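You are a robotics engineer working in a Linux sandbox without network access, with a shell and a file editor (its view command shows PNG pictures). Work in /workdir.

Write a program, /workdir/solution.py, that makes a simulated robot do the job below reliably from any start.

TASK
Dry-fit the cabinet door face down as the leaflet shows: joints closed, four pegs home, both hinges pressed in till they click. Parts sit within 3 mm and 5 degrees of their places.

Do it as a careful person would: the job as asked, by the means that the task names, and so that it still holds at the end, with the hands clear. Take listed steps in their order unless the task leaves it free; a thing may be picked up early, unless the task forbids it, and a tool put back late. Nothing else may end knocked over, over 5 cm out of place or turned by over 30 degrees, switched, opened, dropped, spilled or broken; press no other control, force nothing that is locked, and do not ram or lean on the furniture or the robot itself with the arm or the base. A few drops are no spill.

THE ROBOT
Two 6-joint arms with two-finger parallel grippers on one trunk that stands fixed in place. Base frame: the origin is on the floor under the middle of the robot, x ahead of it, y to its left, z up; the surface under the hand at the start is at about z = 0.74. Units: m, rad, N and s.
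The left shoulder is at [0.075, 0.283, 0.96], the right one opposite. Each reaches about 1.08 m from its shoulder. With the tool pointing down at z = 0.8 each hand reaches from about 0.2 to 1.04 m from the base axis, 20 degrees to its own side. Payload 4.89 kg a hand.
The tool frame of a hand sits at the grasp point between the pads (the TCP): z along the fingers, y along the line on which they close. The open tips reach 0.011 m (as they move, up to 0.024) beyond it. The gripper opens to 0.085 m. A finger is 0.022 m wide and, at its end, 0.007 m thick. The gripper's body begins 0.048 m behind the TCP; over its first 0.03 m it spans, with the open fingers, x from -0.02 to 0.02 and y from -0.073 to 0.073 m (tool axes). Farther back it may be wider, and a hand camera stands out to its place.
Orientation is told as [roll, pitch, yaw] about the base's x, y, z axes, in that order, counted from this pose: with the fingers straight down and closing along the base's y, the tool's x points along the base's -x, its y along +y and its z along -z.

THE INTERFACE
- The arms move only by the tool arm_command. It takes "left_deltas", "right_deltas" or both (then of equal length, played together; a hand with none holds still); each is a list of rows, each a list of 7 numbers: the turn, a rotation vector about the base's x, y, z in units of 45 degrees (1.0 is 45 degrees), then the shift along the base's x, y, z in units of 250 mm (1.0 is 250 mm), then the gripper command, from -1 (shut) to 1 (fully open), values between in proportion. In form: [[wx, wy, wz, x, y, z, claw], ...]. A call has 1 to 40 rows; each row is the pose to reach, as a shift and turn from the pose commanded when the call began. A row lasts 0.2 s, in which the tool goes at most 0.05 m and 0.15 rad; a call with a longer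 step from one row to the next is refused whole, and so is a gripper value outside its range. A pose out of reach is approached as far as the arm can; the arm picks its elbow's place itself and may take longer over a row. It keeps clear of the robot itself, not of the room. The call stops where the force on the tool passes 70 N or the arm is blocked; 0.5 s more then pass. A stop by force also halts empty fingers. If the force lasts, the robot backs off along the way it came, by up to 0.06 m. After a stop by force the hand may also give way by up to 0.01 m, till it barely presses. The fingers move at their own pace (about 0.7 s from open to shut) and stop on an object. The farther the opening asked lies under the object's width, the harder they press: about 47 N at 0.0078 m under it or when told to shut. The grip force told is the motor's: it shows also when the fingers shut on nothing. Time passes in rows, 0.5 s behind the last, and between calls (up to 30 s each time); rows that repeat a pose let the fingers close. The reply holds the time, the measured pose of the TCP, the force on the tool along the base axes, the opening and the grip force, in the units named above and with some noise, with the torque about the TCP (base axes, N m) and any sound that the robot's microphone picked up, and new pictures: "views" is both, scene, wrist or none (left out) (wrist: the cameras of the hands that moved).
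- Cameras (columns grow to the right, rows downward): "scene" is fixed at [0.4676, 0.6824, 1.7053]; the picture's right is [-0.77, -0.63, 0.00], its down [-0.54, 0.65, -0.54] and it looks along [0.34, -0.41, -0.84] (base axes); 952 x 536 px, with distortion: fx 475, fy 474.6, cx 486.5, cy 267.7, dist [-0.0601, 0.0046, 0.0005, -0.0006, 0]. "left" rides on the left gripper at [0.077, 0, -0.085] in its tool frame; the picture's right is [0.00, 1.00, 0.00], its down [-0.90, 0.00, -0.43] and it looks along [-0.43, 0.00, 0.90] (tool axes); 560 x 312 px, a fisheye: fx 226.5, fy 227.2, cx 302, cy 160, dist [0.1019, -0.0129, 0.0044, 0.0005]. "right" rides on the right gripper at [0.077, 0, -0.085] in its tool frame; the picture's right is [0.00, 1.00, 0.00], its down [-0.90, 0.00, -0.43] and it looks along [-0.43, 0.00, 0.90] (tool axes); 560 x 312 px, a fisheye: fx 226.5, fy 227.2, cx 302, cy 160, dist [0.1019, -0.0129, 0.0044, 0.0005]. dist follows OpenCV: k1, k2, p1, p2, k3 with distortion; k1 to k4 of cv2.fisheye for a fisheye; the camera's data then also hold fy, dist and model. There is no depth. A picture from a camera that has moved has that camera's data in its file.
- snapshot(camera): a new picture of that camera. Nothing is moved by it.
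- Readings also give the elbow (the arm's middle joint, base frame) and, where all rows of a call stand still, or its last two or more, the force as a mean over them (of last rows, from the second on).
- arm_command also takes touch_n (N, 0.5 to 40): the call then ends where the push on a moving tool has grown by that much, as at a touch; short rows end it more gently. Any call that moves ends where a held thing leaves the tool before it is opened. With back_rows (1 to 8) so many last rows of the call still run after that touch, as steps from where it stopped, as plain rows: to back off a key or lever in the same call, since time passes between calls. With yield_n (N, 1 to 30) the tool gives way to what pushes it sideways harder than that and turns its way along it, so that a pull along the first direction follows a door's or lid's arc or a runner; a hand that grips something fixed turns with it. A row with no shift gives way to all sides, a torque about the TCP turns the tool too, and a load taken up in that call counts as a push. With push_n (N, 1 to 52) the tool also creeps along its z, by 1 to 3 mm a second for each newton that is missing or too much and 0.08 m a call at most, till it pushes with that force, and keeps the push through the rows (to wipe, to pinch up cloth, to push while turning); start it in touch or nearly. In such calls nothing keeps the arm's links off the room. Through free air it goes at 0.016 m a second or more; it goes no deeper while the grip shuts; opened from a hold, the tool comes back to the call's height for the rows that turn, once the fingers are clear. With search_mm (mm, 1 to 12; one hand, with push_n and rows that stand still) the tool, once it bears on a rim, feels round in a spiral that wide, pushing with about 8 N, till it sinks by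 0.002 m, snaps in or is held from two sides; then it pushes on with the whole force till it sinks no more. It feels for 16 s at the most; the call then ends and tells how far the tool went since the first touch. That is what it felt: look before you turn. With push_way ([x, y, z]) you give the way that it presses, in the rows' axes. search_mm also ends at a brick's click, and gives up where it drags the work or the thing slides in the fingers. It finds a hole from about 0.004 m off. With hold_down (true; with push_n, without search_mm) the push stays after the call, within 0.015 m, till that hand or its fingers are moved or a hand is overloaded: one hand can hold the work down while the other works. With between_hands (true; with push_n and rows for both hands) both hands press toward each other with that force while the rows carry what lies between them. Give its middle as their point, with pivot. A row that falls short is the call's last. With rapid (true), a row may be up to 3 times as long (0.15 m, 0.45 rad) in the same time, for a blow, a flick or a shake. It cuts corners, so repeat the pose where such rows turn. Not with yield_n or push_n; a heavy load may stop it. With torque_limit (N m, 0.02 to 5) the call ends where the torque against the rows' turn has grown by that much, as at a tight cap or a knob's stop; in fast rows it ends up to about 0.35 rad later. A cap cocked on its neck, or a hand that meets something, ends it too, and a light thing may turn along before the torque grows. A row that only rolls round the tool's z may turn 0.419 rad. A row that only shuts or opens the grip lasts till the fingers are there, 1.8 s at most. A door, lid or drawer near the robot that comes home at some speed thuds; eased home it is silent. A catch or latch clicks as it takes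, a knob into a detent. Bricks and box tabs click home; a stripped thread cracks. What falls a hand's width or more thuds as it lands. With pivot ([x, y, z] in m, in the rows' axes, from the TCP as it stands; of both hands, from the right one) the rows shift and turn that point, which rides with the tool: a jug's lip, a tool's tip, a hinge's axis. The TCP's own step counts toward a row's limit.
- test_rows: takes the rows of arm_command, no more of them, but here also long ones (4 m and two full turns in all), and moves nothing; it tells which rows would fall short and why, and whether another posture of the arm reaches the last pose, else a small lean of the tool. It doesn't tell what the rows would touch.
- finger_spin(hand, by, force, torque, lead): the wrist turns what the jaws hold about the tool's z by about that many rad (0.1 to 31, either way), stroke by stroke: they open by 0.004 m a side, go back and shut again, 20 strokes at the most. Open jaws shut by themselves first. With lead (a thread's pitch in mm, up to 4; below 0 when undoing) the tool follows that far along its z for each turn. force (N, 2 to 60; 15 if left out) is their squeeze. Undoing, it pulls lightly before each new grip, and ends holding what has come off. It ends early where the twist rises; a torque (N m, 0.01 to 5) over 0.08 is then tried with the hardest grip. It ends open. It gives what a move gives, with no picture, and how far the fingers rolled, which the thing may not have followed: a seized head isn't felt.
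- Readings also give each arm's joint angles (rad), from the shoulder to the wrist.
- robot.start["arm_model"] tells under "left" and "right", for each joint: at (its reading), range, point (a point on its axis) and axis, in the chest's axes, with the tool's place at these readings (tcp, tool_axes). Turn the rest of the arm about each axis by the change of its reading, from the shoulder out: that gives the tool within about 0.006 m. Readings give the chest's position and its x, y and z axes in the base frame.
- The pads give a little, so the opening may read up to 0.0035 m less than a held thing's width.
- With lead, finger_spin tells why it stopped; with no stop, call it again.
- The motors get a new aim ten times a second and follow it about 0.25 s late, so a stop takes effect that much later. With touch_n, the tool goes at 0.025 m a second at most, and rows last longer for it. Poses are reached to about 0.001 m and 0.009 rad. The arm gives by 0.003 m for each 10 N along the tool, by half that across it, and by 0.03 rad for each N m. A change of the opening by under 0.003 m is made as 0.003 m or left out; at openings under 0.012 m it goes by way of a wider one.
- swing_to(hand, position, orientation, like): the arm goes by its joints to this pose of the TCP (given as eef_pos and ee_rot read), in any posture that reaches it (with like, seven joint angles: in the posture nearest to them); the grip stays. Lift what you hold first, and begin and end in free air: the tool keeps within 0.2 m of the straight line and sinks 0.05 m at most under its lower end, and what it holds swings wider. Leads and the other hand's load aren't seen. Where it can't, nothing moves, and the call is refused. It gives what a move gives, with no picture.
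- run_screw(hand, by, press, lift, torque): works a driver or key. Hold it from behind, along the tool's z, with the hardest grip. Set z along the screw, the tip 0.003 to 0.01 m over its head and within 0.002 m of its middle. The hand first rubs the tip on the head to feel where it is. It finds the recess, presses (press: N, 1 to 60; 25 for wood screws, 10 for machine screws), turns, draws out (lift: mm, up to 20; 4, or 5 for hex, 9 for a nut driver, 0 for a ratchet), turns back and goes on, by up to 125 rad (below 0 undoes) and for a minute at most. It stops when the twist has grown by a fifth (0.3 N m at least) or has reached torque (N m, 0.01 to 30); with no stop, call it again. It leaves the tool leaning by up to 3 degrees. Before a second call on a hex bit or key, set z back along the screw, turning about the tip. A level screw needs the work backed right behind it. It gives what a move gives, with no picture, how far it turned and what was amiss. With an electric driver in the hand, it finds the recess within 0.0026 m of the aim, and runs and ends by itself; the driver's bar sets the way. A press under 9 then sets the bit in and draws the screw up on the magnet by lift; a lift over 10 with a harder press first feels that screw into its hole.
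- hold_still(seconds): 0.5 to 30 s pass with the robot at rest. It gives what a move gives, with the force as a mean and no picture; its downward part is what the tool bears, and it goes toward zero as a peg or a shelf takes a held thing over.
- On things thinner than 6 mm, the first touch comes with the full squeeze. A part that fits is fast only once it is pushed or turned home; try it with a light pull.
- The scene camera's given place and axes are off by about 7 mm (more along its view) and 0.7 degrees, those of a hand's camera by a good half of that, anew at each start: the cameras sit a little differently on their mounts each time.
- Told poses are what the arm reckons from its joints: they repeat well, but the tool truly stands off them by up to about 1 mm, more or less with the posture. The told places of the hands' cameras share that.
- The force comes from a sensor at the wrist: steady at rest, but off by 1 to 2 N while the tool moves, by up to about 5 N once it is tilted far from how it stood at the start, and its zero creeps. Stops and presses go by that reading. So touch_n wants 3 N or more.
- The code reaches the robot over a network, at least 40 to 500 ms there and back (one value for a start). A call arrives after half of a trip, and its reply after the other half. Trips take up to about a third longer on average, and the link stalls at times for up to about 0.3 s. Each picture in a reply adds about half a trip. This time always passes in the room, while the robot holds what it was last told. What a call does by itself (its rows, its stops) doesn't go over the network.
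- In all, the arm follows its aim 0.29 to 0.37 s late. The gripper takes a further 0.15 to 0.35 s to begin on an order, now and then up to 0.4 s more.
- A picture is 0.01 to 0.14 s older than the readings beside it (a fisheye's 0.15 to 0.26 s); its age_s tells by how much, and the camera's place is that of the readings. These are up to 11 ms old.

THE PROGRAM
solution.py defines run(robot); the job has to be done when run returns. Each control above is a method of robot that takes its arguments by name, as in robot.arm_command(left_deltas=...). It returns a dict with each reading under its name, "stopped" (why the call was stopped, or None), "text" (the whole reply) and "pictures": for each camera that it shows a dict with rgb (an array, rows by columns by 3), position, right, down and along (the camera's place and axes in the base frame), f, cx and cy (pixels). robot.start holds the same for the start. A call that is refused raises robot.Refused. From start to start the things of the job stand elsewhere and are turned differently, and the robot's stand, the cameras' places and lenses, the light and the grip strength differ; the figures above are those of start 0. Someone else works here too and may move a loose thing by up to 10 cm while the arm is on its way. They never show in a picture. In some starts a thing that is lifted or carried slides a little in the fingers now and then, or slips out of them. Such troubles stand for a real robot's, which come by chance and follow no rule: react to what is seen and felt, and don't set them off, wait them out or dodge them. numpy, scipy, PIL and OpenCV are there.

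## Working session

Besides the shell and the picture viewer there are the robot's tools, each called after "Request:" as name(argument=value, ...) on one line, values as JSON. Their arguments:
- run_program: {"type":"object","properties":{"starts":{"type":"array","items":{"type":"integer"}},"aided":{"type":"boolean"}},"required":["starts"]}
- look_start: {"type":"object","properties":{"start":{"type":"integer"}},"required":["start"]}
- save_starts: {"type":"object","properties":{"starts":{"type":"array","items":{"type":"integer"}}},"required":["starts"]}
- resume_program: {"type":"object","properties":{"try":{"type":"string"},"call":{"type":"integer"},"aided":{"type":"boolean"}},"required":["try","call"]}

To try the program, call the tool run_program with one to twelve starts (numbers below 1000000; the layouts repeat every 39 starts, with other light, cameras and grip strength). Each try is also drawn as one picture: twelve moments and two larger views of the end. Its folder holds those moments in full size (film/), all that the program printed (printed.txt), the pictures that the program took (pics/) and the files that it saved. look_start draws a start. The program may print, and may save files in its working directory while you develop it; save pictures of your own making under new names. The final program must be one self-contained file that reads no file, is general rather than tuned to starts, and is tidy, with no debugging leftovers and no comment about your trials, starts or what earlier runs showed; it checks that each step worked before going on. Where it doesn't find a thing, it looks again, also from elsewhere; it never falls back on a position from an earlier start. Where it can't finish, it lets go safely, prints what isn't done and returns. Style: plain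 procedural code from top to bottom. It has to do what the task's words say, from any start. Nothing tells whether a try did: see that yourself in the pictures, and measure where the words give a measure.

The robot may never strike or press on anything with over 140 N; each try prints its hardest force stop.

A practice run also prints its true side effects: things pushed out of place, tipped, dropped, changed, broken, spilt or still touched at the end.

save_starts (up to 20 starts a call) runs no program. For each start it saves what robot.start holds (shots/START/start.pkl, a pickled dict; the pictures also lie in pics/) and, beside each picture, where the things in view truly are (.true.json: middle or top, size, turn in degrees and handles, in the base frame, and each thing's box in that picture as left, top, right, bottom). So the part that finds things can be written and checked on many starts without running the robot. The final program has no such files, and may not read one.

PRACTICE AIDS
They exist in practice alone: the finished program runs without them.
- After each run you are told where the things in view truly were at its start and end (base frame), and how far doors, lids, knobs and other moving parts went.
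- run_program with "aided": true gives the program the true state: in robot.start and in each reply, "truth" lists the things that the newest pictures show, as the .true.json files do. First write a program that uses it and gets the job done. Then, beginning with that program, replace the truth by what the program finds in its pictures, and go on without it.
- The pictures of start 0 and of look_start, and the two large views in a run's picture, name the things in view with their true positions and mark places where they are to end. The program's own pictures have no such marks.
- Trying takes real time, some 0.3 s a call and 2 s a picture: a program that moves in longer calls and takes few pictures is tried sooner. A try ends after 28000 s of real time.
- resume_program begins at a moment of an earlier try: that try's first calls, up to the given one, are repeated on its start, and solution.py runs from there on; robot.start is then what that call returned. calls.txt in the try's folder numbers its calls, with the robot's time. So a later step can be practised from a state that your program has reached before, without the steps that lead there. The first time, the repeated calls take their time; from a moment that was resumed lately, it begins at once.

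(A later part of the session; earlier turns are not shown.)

Request:
run_program(starts=[2])

```text
start 2: the program ran to its end; ended at 1202 s after 614 calls; force stops 0; side effects: none; picture: runs/009_start2/film.png
truly, at the start (base frame, m): plain stile middle [0.724, -0.313, 0.758], turned 160.0 degrees; grooved rail middle [0.766, 0.001, 0.758], turned 150.0 degrees; grooved rail middle [0.735, -0.17, 0.758], turned 90.0 degrees; beadboard plank middle [0.735, 0.345, 0.755], turned 0.0 degrees; beadboard plank middle [0.735, 0.43, 0.755], turned 0.0 degrees; beadboard plank middle [0.735, 0.515, 0.755], turned 0.0 degrees; walnut peg middle [0.9, -0.07, 0.769], turned -90.0 degrees; walnut peg middle [0.9, -0.11, 0.769], turned -90.0 degrees; walnut peg middle [0.9, -0.15, 0.769], turned -90.0 degrees; walnut peg middle [0.9, -0.19, 0.769], turned -90.0 degrees; cup hinge middle [0.753, 0.266, 0.761], turned 113.0 degrees; cup hinge middle [0.953, 0.52, 0.757], turned 78.0 degrees; door parts board middle [0.775, 0.13, 0.751], turned -90.0 degrees; hinge stile middle [0.9, 0.13, 0.758], turned -90.0 degrees
truly, at the end (base frame, m): plain stile middle [0.698, 0.128, 0.758], turned 90.0 degrees; grooved rail middle [0.799, 0.003, 0.758], turned 90.0 degrees; grooved rail middle [0.8, 0.253, 0.758], turned -90.0 degrees; beadboard plank middle [0.85, 0.128, 0.761], turned 90.0 degrees; beadboard plank middle [0.8, 0.128, 0.761], turned 90.0 degrees; beadboard plank middle [0.75, 0.128, 0.761], turned -90.0 degrees; walnut peg middle [0.888, 0.253, 0.772], turned -76.0 degrees; walnut peg middle [0.887, 0.003, 0.772], turned -61.0 degrees; walnut peg middle [0.712, 0.253, 0.772], turned -45.0 degrees; walnut peg middle [0.711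, 0.003, 0.772], turned -75.0 degrees; cup hinge middle [0.903, 0.058, 0.795], turned -90.0 degrees; cup hinge middle [0.904, 0.198, 0.795], turned -90.0 degrees
5.9] 
[546 1069s] press [0.9009 0.0575 0.8038] F [-3.6  2.5 21. ] 
[547 1071s] press [0.9008 0.0576 0.8037] F [-2.   1.8 25.1] 
[548 1073s] press [0.9009 0.0576 0.8035] F [-3.5  0.3 30. ] 
[549 1074s] press [0.9007 0.0577 0.8033] F [-1.1  1.3 34.4] 
[550 1076s] HEARD snap
[550 1076s] press [0.9005 0.0579 0.8024] F [-6.1  3.3 37.5] snap
[550 1076s] hinge at [-1.5 -0.2  0.6] -0.15deg snap
[552 1080s] ==== step hinge cpu 66
[552 1080s] take hinge [0.9532 0.5204 0.7568] yaw 169.0 lean 110.9 left cost 5.7 tool [0.957 0.521 0.778] [  2.   8. 169.] -> [0.652 0.452 0.782] [ 0. 15.  0.] False
[557 1091s] confirm hinge 0.98 hinge [0.9523 0.5191 0.7564] yaw 171.3 lean 113.3 moved [-0.9 -1.3 -0.4] 2.11deg
[569 1114s] take hinge [0.6528 0.452  0.761 ] yaw -0.0 lean 104.0 left cost 3.5 tool [0.645 0.452 0.776] [  0. -52.   0.] -> [0.636 0.4   0.792] [-0. 52. 90.] False
[573 1121s] confirm hinge 0.96 hinge [0.6524 0.4526 0.762 ] yaw -0.2 lean 105.5 moved [-0.4  0.6  1. ] -0.23deg
[588 1150s] remeasure hinge stile 0.96 158 moved [ 0.1 -0.2  0. ] -0.06deg
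[588 1150s] take hinge [0.6362 0.3841 0.788 ] yaw 90.0 lean 0.0 left cost 0.7 tool [0.636 0.383 0.795] [  0. -25.  90.] -> [0.902 0.198 0.802] [  0. -25.   0.] True
[592 1157s] confirm hinge 0.76 hinge [0.6373 0.3779 0.7891] yaw 90.4 lean 3.4 moved [ 1.1 -6.2  1.1] 0.41deg
[603 1178s] entered 10.2 of 0.012 F [-0.9 -1.2  1.3]
[604 1181s] STOPPED stopped in row 2 (left hand): it sank and bears again, or is held from two sides; the commanded pose is now the measured one
[604 1181s] searched [-0.2 -0.1  1.5] -0.49deg F [-0.4 -0.1  2.2] clock: 1181.0
left_eef_pos: [0.9018, 0.1978, 0.8033]
left_ee_rot: [-0.002, -0.433, -0.007]
left_contact_force: [-0.4, -0.1, 2.2]
left_mean force: [-2.56, 0.08, 6.15]
left_torque: [0.01, 0.02, -0.01]
left_width: 0.0179
left_finger_force: 49.5
left_joint angles: [0.115, 0.958, 0.0, 1.218, 2.608, 1.614, 0.098]
left_elbow: [0.405, 0.3727, 1.2041]
right_eef_pos: [0.5201, -0.55, 1.0607]
right_ee_rot: [0
[605 1183s] press [0.9018 0.1978 0.8032] F [-1.1  0.   6.4] 
[606 1184s] press [0.9018 0.1978 0.8032] F [-2.1  0.2 11.3] 
[607 1186s] press [0.9018 0.1978 0.8031] F [-3.1  0.7 16.5] 
[608 1188s] press [0.9017 0.1977 0.803 ] F [-4.4  1.  21. ] 
[609 1190s] press [0.9016 0.1978 0.8029] F [-3.   0.2 25.2] 
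[610 1192s] press [0.9018 0.198  0.8028] F [-4.6  0.5 29.4] 
[611 1193s] HEARD snap
[611 1193s] press [0.9016 0.1979 0.8014] F [-5.5  0.7 33.7] snap
[611 1193s] hinge at [-0.4 -0.  -0.4] -0.38deg snap
```

```bash
cd /workdir; grep -v -E "^\[.*\] press|^(left|right)_|^clock" runs/009_start2/printed.txt | cut -c1-190 | head -150
```

```text
[0 0s] ==== step hinge stile cpu 0
[37 62s] calibrated right [0.8995 0.1295 0.768 ] ((0.9224024266396456), 1615) [0.0016 0.0057 0.0038]
[48 84s] calibrated left [0.8997 0.1297 0.768 ] ((0.9617225995422338), 1668) [ 0.0048 -0.0019 -0.0028]
[48 84s] leaflet [  0. -14.   0.] 0.00deg
[48 84s] candidates plain stile [(0.92), (0.61), (0.56), (0.45)]
[48 84s] found plain stile [ 0.7238 -0.314   0.7679] yaw -110.0 lean 7.0
[48 84s] candidates rail [(0.99), (0.85), (0.58), (0.53), (0.47)]
[48 84s] found rail [0.7662 0.0006 0.768 ] yaw -30.0 lean 0.0
[48 84s] found rail [ 0.7353 -0.1702  0.7672] yaw -90.1 lean 2.2
[48 84s] candidates plank [(1.0), (0.98), (0.97), (0.71), (0.63), (0.25)]
[48 84s] found plank [0.7357 0.4298 0.761 ] yaw 90.0 lean 0.0
[48 84s] found plank [0.7357 0.3449 0.761 ] yaw 90.0 lean 0.0
[48 84s] found plank [0.7355 0.5147 0.761 ] yaw 90.0 lean 0.0
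[48 84s] candidates hinge [(0.98), (0.93), (0.5), (0.48), (0.41), (0.33), (0.32)]
[48 84s] found hinge [0.7543 0.2664 0.7611] yaw -155.8 lean 106.0
[48 84s] found hinge [0.9532 0.5204 0.7568] yaw 169.0 lean 110.9
[48 84s] candidates peg [(0.98), (0.97), (0.97), (0.95), (0.63), (0.61), (0.61)]
[48 84s] found peg [ 0.8998 -0.1909  0.769 ] yaw 0.4 lean 0.0
[48 84s] found peg [ 0.9003 -0.0707  0.769 ] yaw 0.1 lean 0.0
[48 84s] found peg [ 0.8998 -0.1507  0.769 ] yaw -0.0 lean 0.0
[48 84s] found peg [ 0.9003 -0.1107  0.769 ] yaw 0.0 lean 0.0
[48 84s] ==== step rail cpu 31
[48 84s] take rail [0.7662 0.0006 0.768 ] yaw -30.0 lean 0.0 left cost 0.4 tool [0.766 0.001 0.774] [-0.  0. 60.] -> [0.757 0.005 0.774] [-0. -0.  0.] True
[53 116s] confirm rail 0.97 rail [0.7663 0.0008 0.7678] yaw -30.0 lean 0.2 moved [ 0.1  0.1 -0.2] -0.01deg
[53 116s] groove 0.485692918621802
[68 141s] remeasure hinge stile 0.97 242 moved [-0.2 -0.   0. ] -0.02deg
[68 141s] confirm rail 0.96 rail [0.7583 0.0053 0.7654] yaw -89.8 lean 6.9 moved [ 1.6  0.6 -2.6] 0.11deg
[68 141s] groove -0.033743543408539786
[80 162s] slid rail 0 0 jammed True left 26.3 F [-1.9  0.2 -0.7]
[86 174s] slid rail 0.0007 0 jammed True left 23.2 F [-0.8  0.  -2.1]
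[92 184s] slid rail -0.0007 0 jammed True left 26.1 F [-0.9 -0.2 -0.3]
[98 194s] slid rail 0 0.0007 jammed True left 26.0 F [-0.3 -0.7 -1.5]
[105 210s] slid rail 0 -0.0007 jammed False left 8.6 F [ 0.3  0.1 -2.2]
[111 217s] remeasure hinge stile 0.97 243 moved [ 0.2 -0.3  0. ] -0.18deg
[111 217s] remeasure rail 0.96 136 moved [-0.3 -0.5  0. ] 0.34deg
[111 217s] gap rail [-8.7 -0.6 -0. ] 0.52deg 8.69
[115 229s] pushed rail from 14.7 left [ 1.1 -0.4  0.6] -0.15deg F [-1.6 -0.9 -0.3]
[121 237s] remeasure hinge stile 0.97 233 moved [0.5 0.  0. ] 0.24deg
[121 237s] remeasure rail 0.96 126 moved [ 1.6 -0.4  0. ] 0.19deg
[121 237s] gap rail [ 0.6 -0.  -0. ] -0.04deg 0.59
[121 237s] ==== step rail cpu 34
[121 237s] take hinge [0.7543 0.2664 0.7611] yaw -155.8 lean 106.0 left cost 0.7 tool [0.757 0.269 0.78 ] [   3.   -2. -156.] -> [0.617 0.603 0.771] [ 0.  0. 30.] True
[126 247s] confirm hinge 0.92 hinge [0.7531 0.2662 0.7606] yaw -156.5 lean 103.0 moved [-1.3 -0.3 -0.5] -0.58deg
[138 271s] take rail [ 0.7353 -0.1702  0.7672] yaw -90.1 lean 2.2 left cost 1.7 tool [ 0.735 -0.17   0.773] [  2.  -0. 180.] -> [0.757 0.254 0.774] [-0. -0.  0.] True
[143 282s] confirm rail 0.84 rail [ 0.7351 -0.1696  0.7677] yaw -90.0 lean 3.4 moved [-0.2  0.6  0.5] 0.14deg
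[143 282s] groove 0.3554243871029972
[159 311s] remeasure hinge stile 0.95 248 moved [ 0.3 -0.1  0. ] -0.08deg
[159 311s] confirm rail 0.97 rail [0.7569 0.2539 0.7683] yaw 90.4 lean 0.3 moved [-0.1 -0.4  0.3] 0.37deg
[159 311s] groove 0.33080165861076805
[171 329s] slid rail 0 0 jammed True left 32.4 F [ 1.  -0.5  1.3]
[177 337s] slid rail 0.0007 0 jammed True left 31.2 F [ 0.4 -0.2  1.2]
[183 344s] slid rail -0.0007 0 jammed True left 32.4 F [-0.1 -0.1 -0.7]
[190 362s] slid rail 0 0.0007 jammed False left -0.8 F [-2.8 -1.2 -1.1]
[196 369s] remeasure hinge stile 0.98 223 moved [-0.2 -0.7  0. ] -0.03deg
[196 369s] remeasure rail 0.96 123 moved [-0.6 -0.4  0. ] -0.09deg
[196 369s] gap rail [ 0.4  0.3 -0. ] -0.06deg 0.41
[196 369s] ==== step plank cpu 39
[196 369s] take plank [0.7357 0.3449 0.761 ] yaw -90.0 lean 0.0 left cost 0.6 tool [0.736 0.345 0.772] [-0.  0.  0.] -> [0.66  0.129 0.772] [ 0.  0. 90.] True
[200 374s] confirm plank 0.99 plank [0.7356 0.3447 0.7617] yaw -90.1 lean 0.3 moved [-0.1 -0.3  0.7] -0.08deg
[215 402s] remeasure rail 0.97 127 moved [-0.2 -0.1  0. ] 0.06deg
[215 402s] remeasure rail 0.87 123 moved [-0.2  0.1  0. ] 0.01deg
[215 402s] confirm plank 0.99 plank [0.6604 0.1276 0.7623] yaw 0.1 lean 0.9 moved [ 0.2 -1.1  1.3] 0.18deg
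[215 402s] rail ends apart 0.25024370770571425 yaws [(0.09), (-0.08)]
[230 446s] slid plank 0 0 jammed False left 18.3 F [-0.8 -0.9 -3. ]
[236 465s] pushed plank from 23.9 left [ 0.1 -0.3 -0. ] -0.04deg F [-1.  -0.9  0. ]
[242 472s] remeasure hinge stile 0.99 251 moved [ 0.2 -0.1  0. ] 0.03deg
[242 472s] remeasure plank 0.98 48 moved [ 0.4 -0.   0. ] 0.09deg
[242 472s] gap plank [ 0.2  0.1 -0. ] 0.06deg 0.36
[242 472s] ==== step plank cpu 43
[242 472s] take plank [0.7357 0.4298 0.761 ] yaw -90.0 lean 0.0 left cost 0.6 tool [0.736 0.43  0.772] [-0. -0.  0.] -> [0.66  0.129 0.772] [ 0.  0. 90.] True
[246 476s] confirm plank 0.99 plank [0.7357 0.4298 0.7614] yaw -90.0 lean 0.2 moved [-0.1 -0.1  0.4] -0.07deg
[261 506s] remeasure rail 0.96 120 moved [ 0.  -0.3 -0. ] -0.21deg
[261 506s] remeasure rail 0.93 116 moved [ 0.1 -1.2  0. ] 0.17deg
[261 506s] confirm plank 0.98 plank [0.6605 0.1276 0.7616] yaw 0.4 lean 0.7 moved [ 0.1 -1.1  0.6] 0.42deg
[261 506s] rail ends apart 0.2487509380570157 yaws [(-0.12), (0.09)]
[274 532s] slid plank 0 0 jammed True left 98.7 F [-0.6 -0.2  1. ]
[280 541s] slid plank 0.0007 0 jammed True left 99.6 F [ 0.8 -0.4  0. ]
[287 562s] slid plank -0.0007 0 jammed False left 18.0 F [0.3 0.3 0.1]
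[293 579s] pushed plank from 23.7 left [-0.1 -0.3 -0.5] -0.15deg F [-0.3 -0.1 -0.3]
[299 586s] remeasure hinge stile 0.98 184 moved [ 0.1 -0.1  0. ] -0.05deg
[299 586s] remeasure plank 0.98 48 moved [ 0.3 -0.   0. ] -0.03deg
[299 586s] gap plank [ 0.1  0.  -0. ] 0.02deg 0.1
[299 586s] ==== step plank cpu 46
[299 586s] take plank [0.7355 0.5147 0.761 ] yaw 90.0 lean 0.0 left cost 0.7 tool [0.736 0.515 0.772] [  -0.    0. -180.] -> [0.661 0.129 0.772] [ 0.  0. 90.] True
[304 596s] confirm plank 0.99 plank [0.7352 0.5152 0.7619] yaw 90.0 lean 0.4 moved [-0.3  0.5  0.9] 0.01deg
[319 624s] remeasure rail 0.95 103 moved [ 0.2 -0.4  0. ] 0.20deg
[319 624s] remeasure rail 0.95 101 moved [ 0.1 -0.1  0. ] 0.11deg
[319 624s] confirm plank 0.98 plank [0.6612 0.1283 0.7618] yaw 0.1 lean 0.8 moved [ 0.7 -0.4  0.8] 0.20deg
[319 624s] rail ends apart 0.24920039960689064 yaws [(0.08), (0.2)]
[333 657s] slid plank 0 0 jammed False left 18.4 F [ 0.1 -0.3 -0.4]
[339 674s] pushed plank from 24.2 left [-0.2 -0.2 -0.1] -0.04deg F [ 0.4 -0.7 -0.1]
[345 681s] remeasure hinge stile 0.9 131 moved [ 0.6 -0.2  0. ] 0.54deg
[345 681s] remeasure plank 0.98 48 moved [ 0.5 -0.1 -0. ] 0.07deg
[345 681s] gap plank [-0.4  1.5 -0. ] -0.47deg 1.16
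[345 681s] ==== step plain stile cpu 49
[345 681s] take plain stile [ 0.7238 -0.314   0.7679] yaw -110.0 lean 7.0 right cost 0.8 tool [ 0.724 -0.315  0.774] [  7.   2. -20.] -> [0.651 0.126 0.774] [  0.   0. -90.] True
[350 691s] confirm plain stile 0.99 plain stile [ 0.7238 -0.314   0.7679] yaw -110.0 lean 7.3 moved [ 0.1 -0.  -0. ] -0.00deg
[366 724s] remeasure rail 0.94 89 moved [-0.3 -0.4  0. ] 0.22deg
[366 724s] remeasure rail 0.95 80 moved [-0.  -0.1  0. ] 0.00deg
[366 724s] confirm plain stile 1.0 plain stile [0.6515 0.1257 0.7678] yaw -179.5 lean 0.3 moved [ 0.4 -0.4 -0.2] 0.06deg
[366 724s] rail ends apart 0.24987487003400224 yaws [(0.3), (0.2)]
[375 747s] slid plain stile 0 0 jammed False left 16.0 F [-0.5  0.2  0.2]
[381 764s] pushed plain stile from 22.4 left [-0.6 -0.3 -0.3] -0.15deg F [ 0.  -0.1  0.4]
[387 771s] remeasure hinge stile 0.85 128 moved [-0.1  0.1  0. ] -0.37deg
[387 771s] remeasure plain stile 0.99 148 moved [0.3 1.2 0. ] -0.51deg
[387 771s] gap plain stile [-0.2 -0.2 -0. ] -0.14deg 0.56
[387 771s] ==== step peg cpu 52
[392 783s] remeasure hinge stile 0.99 266 moved [-0.7 -0.1  0. ] -0.11deg
[392 783s] take peg [ 0.9003 -0.1107  0.769 ] yaw 0.0 lean 0.0 right cost 1.4 tool [ 0.898 -0.111  0.8  ] [ -0. -10.   0.] -> [0.886 0.002 0.803] [ -0. -10.  30.] True
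[396 788s] confirm peg 0.88 peg [ 0.8999 -0.1107  0.769 ] yaw -0.0 lean 0.1 moved [-0.4 -0.   0. ] -0.05deg
[409 811s] entered 15.0 of 0.016 F [0.  0.2 1.1]
[410 814s] STOPPED stopped in row 2 (right hand): it sank and bears again, or is held from two sides; the commanded pose is now the measured one
[410 814s] searched [ 0.5 -0.2 -0.3] -0.31deg F [0.  1.  1.6] clock: 814.5
[413 820s] peg at [ 0.4  0.  -0.3] -0.33deg
[415 823s] ==== step peg cpu 55
[420 835s] remeasure hinge stile 0.99 245 moved [0.2 0.1 0. ] 0.02deg
[420 835s] take peg [ 0.9003 -0.0707  0.769 ] yaw -29.9 lean 0.0 left cost 2.5 tool [ 0.896 -0.068  0.801] [  0. -20. -30.] -> [0.882 0.255 0.804] [  0. -20. -15.] True
[424 840s] confirm peg 0.91 peg [ 0.9005 -0.0704  0.769 ] yaw -29.8 lean 0.2 moved [0.3 0.3 0. ] 0.05deg
[437 865s] entered 9.9 of 0.016 F [-0.1 -0.2  0.6]
[443 876s] peg at [-0.2 -0.2  0. ] -0.09deg
[445 879s] ==== step peg cpu 57
[450 891s] remeasure plain stile 0.99 180 moved [-0.1 -0.2 -0. ] 0.00deg
[450 891s] take peg [ 0.8998 -0.1507  0.769 ] yaw -0.0 lean 0.0 right cost 2.0 tool [ 0.897 -0.151  0.8  ] [ -0. -10.  -0.] -> [0.71  0.251 0.803] [ -0. -10.  45.] True
[454 897s] confirm peg 0.93 peg [ 0.9004 -0.1506  0.769 ] yaw -0.0 lean 0.1 moved [0.6 0.2 0. ] -0.03deg
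[467 921s] entered 9.3 of 0.016 F [0.4 0.5 0.1]
[473 932s] peg at [ 0.4 -0.1  0.1] 0.07deg
[475 936s] ==== step peg cpu 59
[479 942s] remeasure plain stile 0.98 158 moved [0. 0. 0.] -0.01deg
[479 942s] take peg [ 0.8998 -0.1909  0.769 ] yaw 15.4 lean 0.0 right cost 1.0 tool [ 0.897 -0.192  0.8  ] [  0. -10.  15.] -> [0.709 0.001 0.803] [ -0. -10.  30.] True
[483 947s] confirm peg 0.95 peg [ 0.9002 -0.1906  0.769 ] yaw 15.3 lean 0.1 moved [0.3 0.2 0. ] -0.09deg
[496 971s] entered 9.2 of 0.016 F [-0.8  0.8  0.2]
[502 981s] peg at [ 0.   0.3 -0.1] -0.07deg
[504 985s] ==== step hinge cpu 62
[504 985s] take hinge [0.6194 0.6047 0.752 ] yaw 30.0 lean 104.0 left cost 3.8 tool [0.612 0.601 0.767] [  0. -52.  30.] -> [0.628 0.483 0.792] [  0.  52. 120.] False
[509 996s] confirm hinge 0.98 hinge [0.62   0.6052 0.7526] yaw 30.4 lean 105.5 moved [0.7 0.6 0.6] 0.35deg
[524 1025s] remeasure hinge stile 0.97 232 moved [ 0.1 -0.2  0. ] 0.10deg
[524 1025s] take hinge [0.6361 0.4689 0.788 ] yaw 120.0 lean 0.0 left cost 0.9 tool [0.637 0.468 0.795] [  0. -25. 120.] -> [0.902 0.058 0.802] [  0. -25.   0.] True
[528 1032s] confirm hinge 0.75 hinge [0.6394 0.4666 0.7887] yaw 121.6 lean 3.5 moved [ 3.3 -2.3  0.7] 1.58deg
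[541 1057s] entered 12.3 of 0.012 F [-0.2  0.6  2.8]
[542 1062s] STOPPED stopped in row 2 (left hand): it sank and bears again, or is held from two sides; the commanded pose is now the measured one
[542 1062s] searched [-1.1 -0.5  2.2] -0.06deg F [0.1 0.3 3.5] clock: 1062.1
[550 1076s] HEARD snap
[550 1076s] hinge at [-1.5 -0.2  0.6] -0.15deg snap
[552 1080s] ==== step hinge cpu 66
[552 1080s] take hinge [0.9532 0.5204 0.7568] yaw 169.0 lean 110.9 left cost 5.7 tool [0.957 0.521 0.778] [  2.   8. 169.] -> [0.652 0.452 0.782] [ 0. 15.  0.] False
[557 1091s] confirm hinge 0.98 hinge [0.9523 0.5191 0.7564] yaw 171.3 lean 113.3 moved [-0.9 -1.3 -0.4] 2.11deg
[569 1114s] take hinge [0.6528 0.452  0.761 ] yaw -0.0 lean 104.0 left cost 3.5 tool [0.645 0.452 0.776] [  0. -52.   0.] -> [0.636 0.4   0.792] [-0. 52. 90.] False
[573 1121s] confirm hinge 0.96 hinge [0.6524 0.4526 0.762 ] yaw -0.2 lean 105.5 moved [-0.4  0.6  1. ] -0.23deg
[588 1150s] remeasure hinge stile 0.96 158 moved [ 0.1 -0.2  0. ] -0.06deg
[588 1150s] take hinge [0.6362 0.3841 0.788 ] yaw 90.0 lean 0.0 left cost 0.7 tool [0.636 0.383 0.795] [  0. -25.  90.] -> [0.902 0.198 0.802] [  0. -25.   0.] True
```

View /workdir/runs/009_start2/film.png

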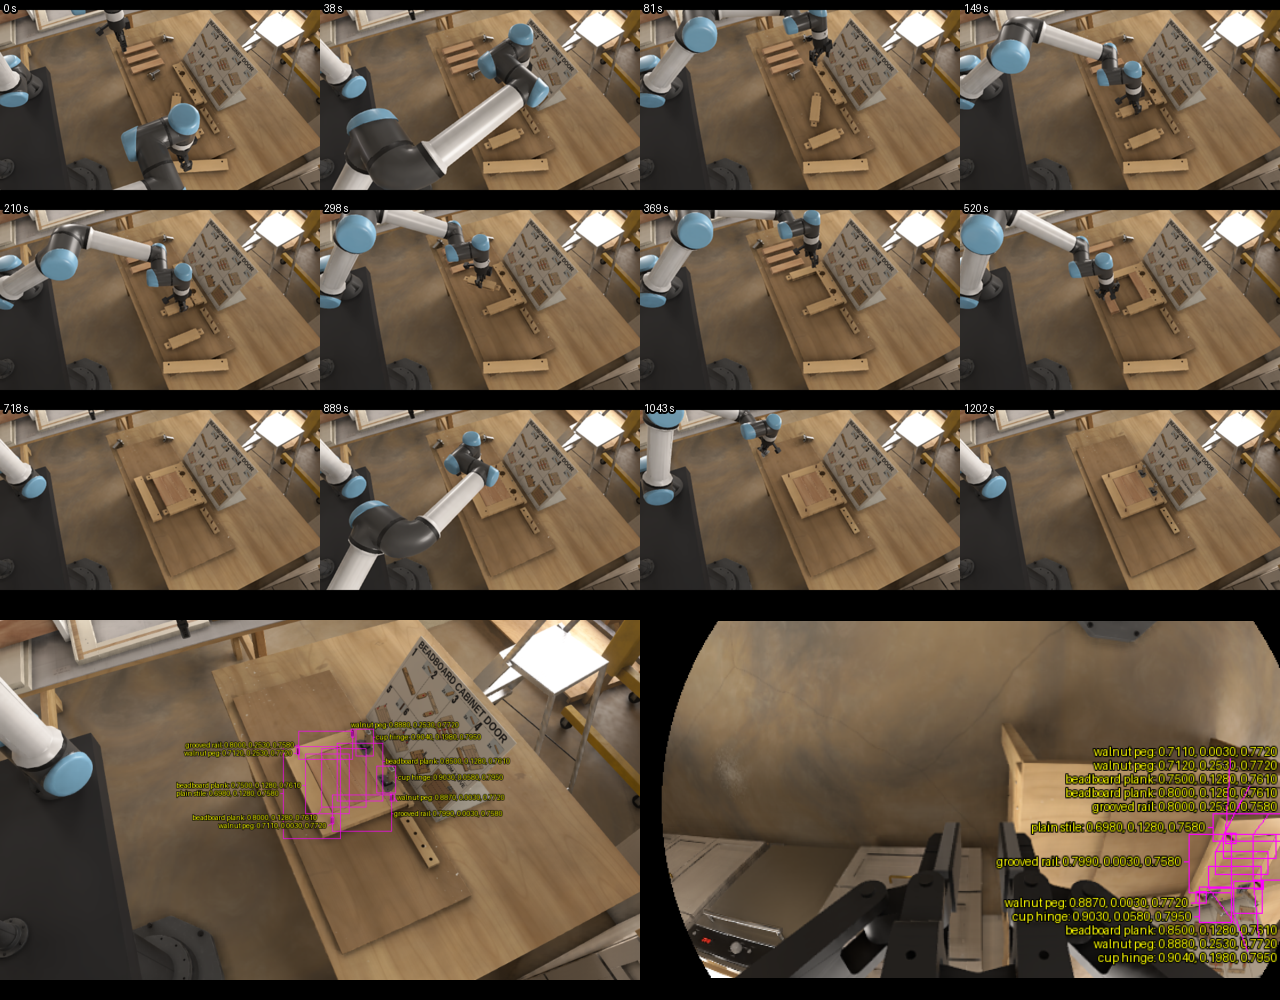

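```bash
cd /workdir; awk '($1>=159 && $1<=191)||($1>=216 && $1<=237)||($1>=268 && $1<=287)||($1>=402&&$1<=413)' runs/009_start2/trace.txt | grep -v '^##' | sed 's/: the force on the tool changed by as much as was asked.*//; s/stopped in row/STOP/' | cut -c1-170
```

```text
160 313.3 left n=5 {} p=[0.7571, 0.2541, 0.8441] r=[0.005, 0.0, 0.008] F=[0.6, -0.1, 0.5] w=0.0632  
161 314.7 left n=3 {} p=[0.7573, 0.2537, 0.8018] r=[-0.003, 0.004, 0.007] F=[-0.2, -1.2, -0.8] w=0.0632  
162 317.1 left n=8 {'touch_n': 7} p=[0.7566, 0.2538, 0.7743] r=[0.002, -0.007, 0.007] F=[0.5, 0.1, 0.4] w=0.0632  
163 318.4 left n=2 {} p=[0.757, 0.2544, 0.7734] r=[-0.003, 0.003, -0.002] F=[0.0, -0.7, 0.6] w=0.0632  
164 319.6 left n=2 {} p=[0.7569, 0.2545, 0.7751] r=[0.005, 0.0, 0.009] F=[-0.6, -0.1, -0.4] w=0.0632  
165 320.8 left n=2 {} p=[0.7565, 0.2535, 0.7739] r=[-0.003, 0.003, 0.009] F=[-0.5, -0.3, 0.5] w=0.0632  
166 323.1 left n=2 {} p=[0.7569, 0.2534, 0.7744] r=[-0.003, -0.004, 0.009] F=[0.6, -0.1, 1.9] w=0.0499  
167 324.2 left n=5 {'touch_n': 6} p=[0.7595, 0.2538, 0.7743] r=[-0.003, -0.002, 0.009] F=[0.9, -1.0, 2.2] w=0.0499 STOP 3 (left hand)
168 325.4 left n=2 {} p=[0.7667, 0.2542, 0.7744] r=[-0.002, 0.002, -0.002] F=[0.4, -1.2, 2.0] w=0.0499  
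169 326.5 left n=2 {} p=[0.7676, 0.254, 0.7743] r=[0.0, 0.002, 0.0] F=[-0.4, 0.1, 4.2] w=0.0499  
170 327.7 left n=2 {} p=[0.7667, 0.2541, 0.7743] r=[0.002, -0.002, 0.0] F=[2.4, -0.5, 3.7] w=0.0499  
171 328.8 left n=29 {'touch_n': 5} p=[0.7671, 0.2544, 0.7743] r=[0.004, -0.002, 0.0] F=[1.0, -0.5, 1.3] w=0.0499 STOP 3 (left hand)
172 330.3 left n=4 {} p=[0.7639, 0.2546, 0.7743] r=[0.003, -0.005, 0.0] F=[-0.2, -0.8, 4.5] w=0.0499  
173 331.5 left n=3 {'touch_n': 6} p=[0.7641, 0.2544, 0.7743] r=[0.003, -0.002, 0.0] F=[0.0, -1.1, 1.6] w=0.0499 STOP 3 (left hand)
174 332.6 left n=2 {} p=[0.7672, 0.2553, 0.7746] r=[0.003, -0.003, 0.0] F=[-0.1, -1.5, -0.2] w=0.0499  
175 333.8 left n=2 {} p=[0.7684, 0.2549, 0.7746] r=[-0.002, -0.003, 0.0] F=[0.4, -1.0, 5.0] w=0.0499  
176 335.0 left n=2 {} p=[0.7671, 0.2553, 0.7746] r=[-0.002, -0.003, 0.0] F=[-0.3, 0.1, 2.9] w=0.0499  
177 336.6 left n=29 {'touch_n': 5} p=[0.7683, 0.2549, 0.7743] r=[0.002, -0.003, 0.0] F=[0.4, -0.2, 1.2] w=0.0499 STOP 5 (left hand)
178 338.2 left n=4 {} p=[0.765, 0.2546, 0.7743] r=[0.002, -0.005, 0.002] F=[2.6, -0.2, 1.6] w=0.0499  
179 339.3 left n=2 {'touch_n': 6} p=[0.7656, 0.2544, 0.7742] r=[0.002, 0.0, 0.002] F=[1.3, 0.4, -0.5] w=0.0499 STOP 2 (left hand)
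180 340.5 left n=2 {} p=[0.7674, 0.2536, 0.7743] r=[0.002, 0.0, 0.004] F=[-1.3, -1.0, 3.3] w=0.0499  
181 341.7 left n=2 {} p=[0.7672, 0.2536, 0.7743] r=[0.002, 0.0, -0.005] F=[0.2, 0.3, 1.6] w=0.0499  
182 342.8 left n=2 {} p=[0.7672, 0.2535, 0.7744] r=[-0.003, -0.001, 0.002] F=[0.2, -0.8, 1.2] w=0.0499  
183 343.9 left n=29 {'touch_n': 5} p=[0.7671, 0.2538, 0.7744] r=[-0.002, -0.001, 0.002] F=[-0.1, -0.1, -0.7] w=0.0499 STOP 2 (left hand)
184 345.6 left n=4 {} p=[0.7636, 0.2538, 0.7744] r=[0.0, -0.004, 0.002] F=[1.8, -1.1, 1.5] w=0.0499  
185 347.0 left n=3 {'touch_n': 6} p=[0.767, 0.2543, 0.7746] r=[-0.002, -0.002, 0.004] F=[-0.6, -0.9, 0.0] w=0.0499  
186 348.2 left n=2 {} p=[0.7682, 0.2541, 0.7746] r=[0.002, 0.004, -0.005] F=[0.8, -0.1, -0.7] w=0.0499  
187 349.3 left n=2 {} p=[0.7665, 0.2544, 0.7744] r=[-0.003, 0.0, 0.002] F=[0.4, -0.1, -0.2] w=0.0499  
188 350.5 left n=2 {} p=[0.7684, 0.2541, 0.7745] r=[-0.002, 0.0, 0.002] F=[-0.4, -0.4, -0.7] w=0.0499  
189 356.6 left n=27 {'touch_n': 5} p=[0.7831, 0.255, 0.7744] r=[-0.002, 0.0, -0.005] F=[-0.1, 0.5, -0.6] w=0.0499  
190 362.0 left n=23 {'touch_n': 5} p=[0.8003, 0.2544, 0.7754] r=[-0.002, 0.005, 0.0] F=[-2.8, -1.2, -1.1] w=0.0499  
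191 363.6 left n=2 {} p=[0.8011, 0.2536, 0.7754] r=[0.005, 0.002, 0.0] F=[0.1, -0.4, 0.6] w=0.0608  
216 406.7 left n=16 {} p=[0.661, 0.1275, 0.8426] r=[-0.002, -0.007, 1.569] F=[0.2, -1.0, 0.8] w=0.0632  
217 408.1 left n=3 {} p=[0.6605, 0.1278, 0.8002] r=[0.002, 0.002, 1.569] F=[1.0, -0.6, -0.4] w=0.0632  
218 410.5 left n=8 {'touch_n': 7} p=[0.6607, 0.128, 0.7721] r=[0.002, 0.002, 1.569] F=[0.1, -0.3, 0.2] w=0.0632  
219 411.6 left n=2 {} p=[0.6607, 0.128, 0.7721] r=[0.002, 0.002, 1.578] F=[-0.1, -0.2, -0.3] w=0.0632  
220 412.8 left n=2 {} p=[0.6603, 0.1269, 0.7732] r=[-0.007, -0.002, 1.571] F=[0.4, -0.7, -0.6] w=0.0632  
221 413.9 left n=2 {} p=[0.6611, 0.1283, 0.7717] r=[0.002, -0.005, 1.571] F=[0.1, -1.2, -0.3] w=0.0632  
222 416.4 left n=2 {} p=[0.661, 0.1283, 0.7718] r=[0.004, -0.005, 1.571] F=[0.2, -1.0, 0.4] w=0.0499  
223 417.8 left n=3 {} p=[0.6606, 0.1285, 0.7787] r=[0.002, -0.005, 1.571] F=[0.4, -0.6, -1.2] w=0.0499  
224 421.1 left n=13 {'touch_n': 6} p=[0.6944, 0.1288, 0.7789] r=[-0.002, 0.005, 1.571] F=[0.7, 0.4, -0.4] w=0.0499  
225 422.3 left n=2 {} p=[0.6942, 0.1287, 0.7785] r=[0.004, -0.002, 1.571] F=[0.0, -0.7, -0.2] w=0.0499  
226 423.5 left n=2 {} p=[0.6956, 0.1294, 0.7793] r=[0.002, 0.0, 1.571] F=[0.0, 0.6, 0.0] w=0.0499  
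227 424.6 left n=2 {} p=[0.6943, 0.1289, 0.7793] r=[-0.005, 0.003, 1.571] F=[0.2, 0.5, -0.1] w=0.0499  
228 431.2 left n=29 {'touch_n': 5} p=[0.7105, 0.1295, 0.7781] r=[0.003, -0.002, 1.57] F=[0.2, -0.5, -0.1] w=0.0499  
229 440.9 left n=40 {'touch_n': 5} p=[0.7891, 0.1284, 0.7783] r=[-0.002, -0.001, 1.569] F=[0.6, 0.1, -1.6] w=0.0499  
230 446.3 left n=23 {'touch_n': 5} p=[0.8323, 0.1286, 0.7789] r=[-0.002, -0.003, 1.569] F=[-0.8, -0.9, -3.0] w=0.0499  
231 447.8 left n=2 {} p=[0.8327, 0.1282, 0.7801] r=[-0.002, -0.003, 1.569] F=[-0.1, -0.5, 0.6] w=0.0611  
232 450.4 left n=4 {} p=[0.8327, 0.1282, 0.8492] r=[-0.002, -0.003, 1.569] F=[0.2, -0.6, -0.3] w=0.0611  
233 454.7 left n=17 {} p=[0.7902, 0.1295, 0.7975] r=[-0.002, 0.005, 0.002] F=[0.5, -0.2, 1.1] w=0.0853  
234 457.3 left n=9 {'touch_n': 7} p=[0.7908, 0.1292, 0.7677] r=[0.002, -0.007, 0.002] F=[0.5, -0.6, 0.3] w=0.0853  
235 460.9 left n=14 {'touch_n': 4} p=[0.8094, 0.1281, 0.7679] r=[-0.002, 0.005, 0.002] F=[0.1, -0.7, -0.4] w=0.0853  
236 464.6 left n=24 {'touch_n': 4} p=[0.8143, 0.1283, 0.7676] r=[-0.004, 0.005, 0.0] F=[-1.0, -0.9, 0.0] w=0.0853 STOP 16 (left hand)
237 466.0 left n=3 {} p=[0.8093, 0.1292, 0.7675] r=[-0.002, 0.005, 0.002] F=[1.1, -0.3, 0.4] w=0.0853  
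268 519.5 left n=2 {} p=[0.6598, 0.1282, 0.7729] r=[-0.002, 0.007, 1.585] F=[0.4, -0.5, 0.7] w=0.0499  
269 520.9 left n=3 {} p=[0.6605, 0.1277, 0.7785] r=[-0.002, 0.007, 1.585] F=[-0.3, -0.1, -0.6] w=0.0499  
270 524.3 left n=13 {'touch_n': 6} p=[0.6939, 0.1281, 0.7786] r=[-0.005, -0.002, 1.567] F=[0.2, -0.4, -0.3] w=0.0499  
271 525.4 left n=2 {} p=[0.6954, 0.1287, 0.7794] r=[0.007, 0.003, 1.567] F=[0.1, -0.3, 0.3] w=0.0499  
272 526.6 left n=2 {} p=[0.6945, 0.1285, 0.779] r=[-0.005, -0.002, 1.576] F=[1.0, -0.9, 0.0] w=0.0499  
273 527.8 left n=2 {} p=[0.6945, 0.1285, 0.7787] r=[0.003, -0.005, 1.567] F=[0.5, -0.6, -0.2] w=0.0499  
274 531.5 left n=29 {'touch_n': 5} p=[0.702, 0.1279, 0.7793] r=[0.005, 0.003, 1.57] F=[-0.6, -0.2, 1.0] w=0.0499 STOP 16 (left hand)
275 533.1 left n=4 {} p=[0.6984, 0.1283, 0.779] r=[0.005, 0.002, 1.572] F=[0.5, 0.4, 0.4] w=0.0499  
276 534.4 left n=3 {'touch_n': 6} p=[0.6941, 0.129, 0.7783] r=[-0.002, 0.006, 1.573] F=[0.2, -0.4, -0.8] w=0.0499  
277 535.6 left n=2 {} p=[0.6949, 0.1287, 0.7792] r=[-0.005, -0.003, 1.564] F=[0.5, -0.7, -0.3] w=0.0499  
278 536.8 left n=2 {} p=[0.6942, 0.1291, 0.7792] r=[0.002, -0.007, 1.573] F=[0.8, -0.6, -0.8] w=0.0499  
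279 537.9 left n=2 {} p=[0.6952, 0.1287, 0.7788] r=[0.005, 0.002, 1.573] F=[0.4, -0.4, 0.0] w=0.0499  
280 541.1 left n=27 {'touch_n': 5} p=[0.7011, 0.129, 0.7789] r=[-0.004, 0.004, 1.572] F=[0.8, -0.4, 0.0] w=0.0499 STOP 13 (left hand)
281 542.7 left n=4 {} p=[0.6968, 0.1293, 0.7785] r=[-0.002, 0.005, 1.572] F=[0.5, -0.9, -0.8] w=0.0499  
282 543.9 left n=2 {'touch_n': 6} p=[0.6944, 0.1275, 0.7785] r=[-0.002, 0.005, 1.572] F=[0.7, 0.1, 0.1] w=0.0499  
283 545.0 left n=2 {} p=[0.6943, 0.1272, 0.7796] r=[0.003, -0.007, 1.573] F=[0.8, -0.2, -0.5] w=0.0499  
284 546.2 left n=2 {} p=[0.6951, 0.1278, 0.7782] r=[0.005, 0.002, 1.564] F=[0.2, 0.5, 0.1] w=0.0499  
285 547.3 left n=2 {} p=[0.6952, 0.1277, 0.7791] r=[-0.005, -0.004, 1.572] F=[0.2, -0.1, -0.5] w=0.0499  
286 553.5 left n=27 {'touch_n': 5} p=[0.7101, 0.1274, 0.7793] r=[-0.003, 0.0, 1.572] F=[0.2, -0.4, -1.0] w=0.0499  
287 561.9 left n=38 {'touch_n': 5} p=[0.7827, 0.1278, 0.7794] r=[0.0, 0.005, 1.573] F=[0.3, 0.3, 0.1] w=0.0499  
402 797.5 right n=2 {} p=[0.8974, -0.1112, 0.7998] r=[-0.002, -0.174, 0.002] F=[0.1, 0.4, 0.8] w=0.0081  
403 799.0 right n=4 {} p=[0.8976, -0.1106, 0.8298] r=[-0.002, -0.174, 0.002] F=[-0.3, 0.5, -0.2] w=0.0081  
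404 802.4 right n=12 {} p=[0.8847, 0.0017, 0.8433] r=[0.002, -0.175, 0.519] F=[-0.6, 0.5, 0.0] w=0.0081  
405 804.1 right n=4 {} p=[0.8849, 0.0019, 0.8227] r=[0.001, -0.174, 0.526] F=[-0.1, 0.2, 0.3] w=0.0081  
406 805.2 right n=2 {} p=[0.8849, 0.0019, 0.8226] r=[0.002, -0.174, 0.524] F=[0.1, 0.3, 0.2] w=0.0081  
407 806.4 right n=2 {} p=[0.885, 0.0021, 0.8238] r=[0.002, -0.174, 0.524] F=[0.1, 0.7, 0.3] w=0.0081  
408 807.6 right n=2 {} p=[0.8857, 0.0019, 0.8225] r=[-0.002, -0.178, 0.518] F=[0.2, 0.0, 0.0] w=0.0081  
409 810.9 right n=20 {'touch_n': 5} p=[0.8856, 0.0017, 0.818] r=[-0.002, -0.176, 0.518] F=[0.0, 0.2, 1.1] w=0.0081 STOP 14 (right hand)
410 814.5 right n=2 {'push_n': 12, 'search_mm': 4, 'push_way': [0, 0, -1]} p=[0.8855, 0.0017, 0.8027] r=[0.0, -0.176, 0.518] F=[0.0, 1.0, 1.6] w=0.0081 STOP 2 (right hand
411 816.3 right n=5 {} p=[0.8854, 0.0018, 0.8027] r=[0.0, -0.178, 0.518] F=[-1.1, -0.1, 6.0] w=0.0081  
412 818.0 right n=5 {} p=[0.8854, 0.0018, 0.8027] r=[-0.002, -0.18, 0.518] F=[-2.6, 0.0, 10.8] w=0.0081  
413 819.8 right n=5 {} p=[0.8854, 0.0019, 0.8027] r=[-0.002, -0.18, 0.518] F=[-4.4, -0.7, 15.6] w=0.0081  
```

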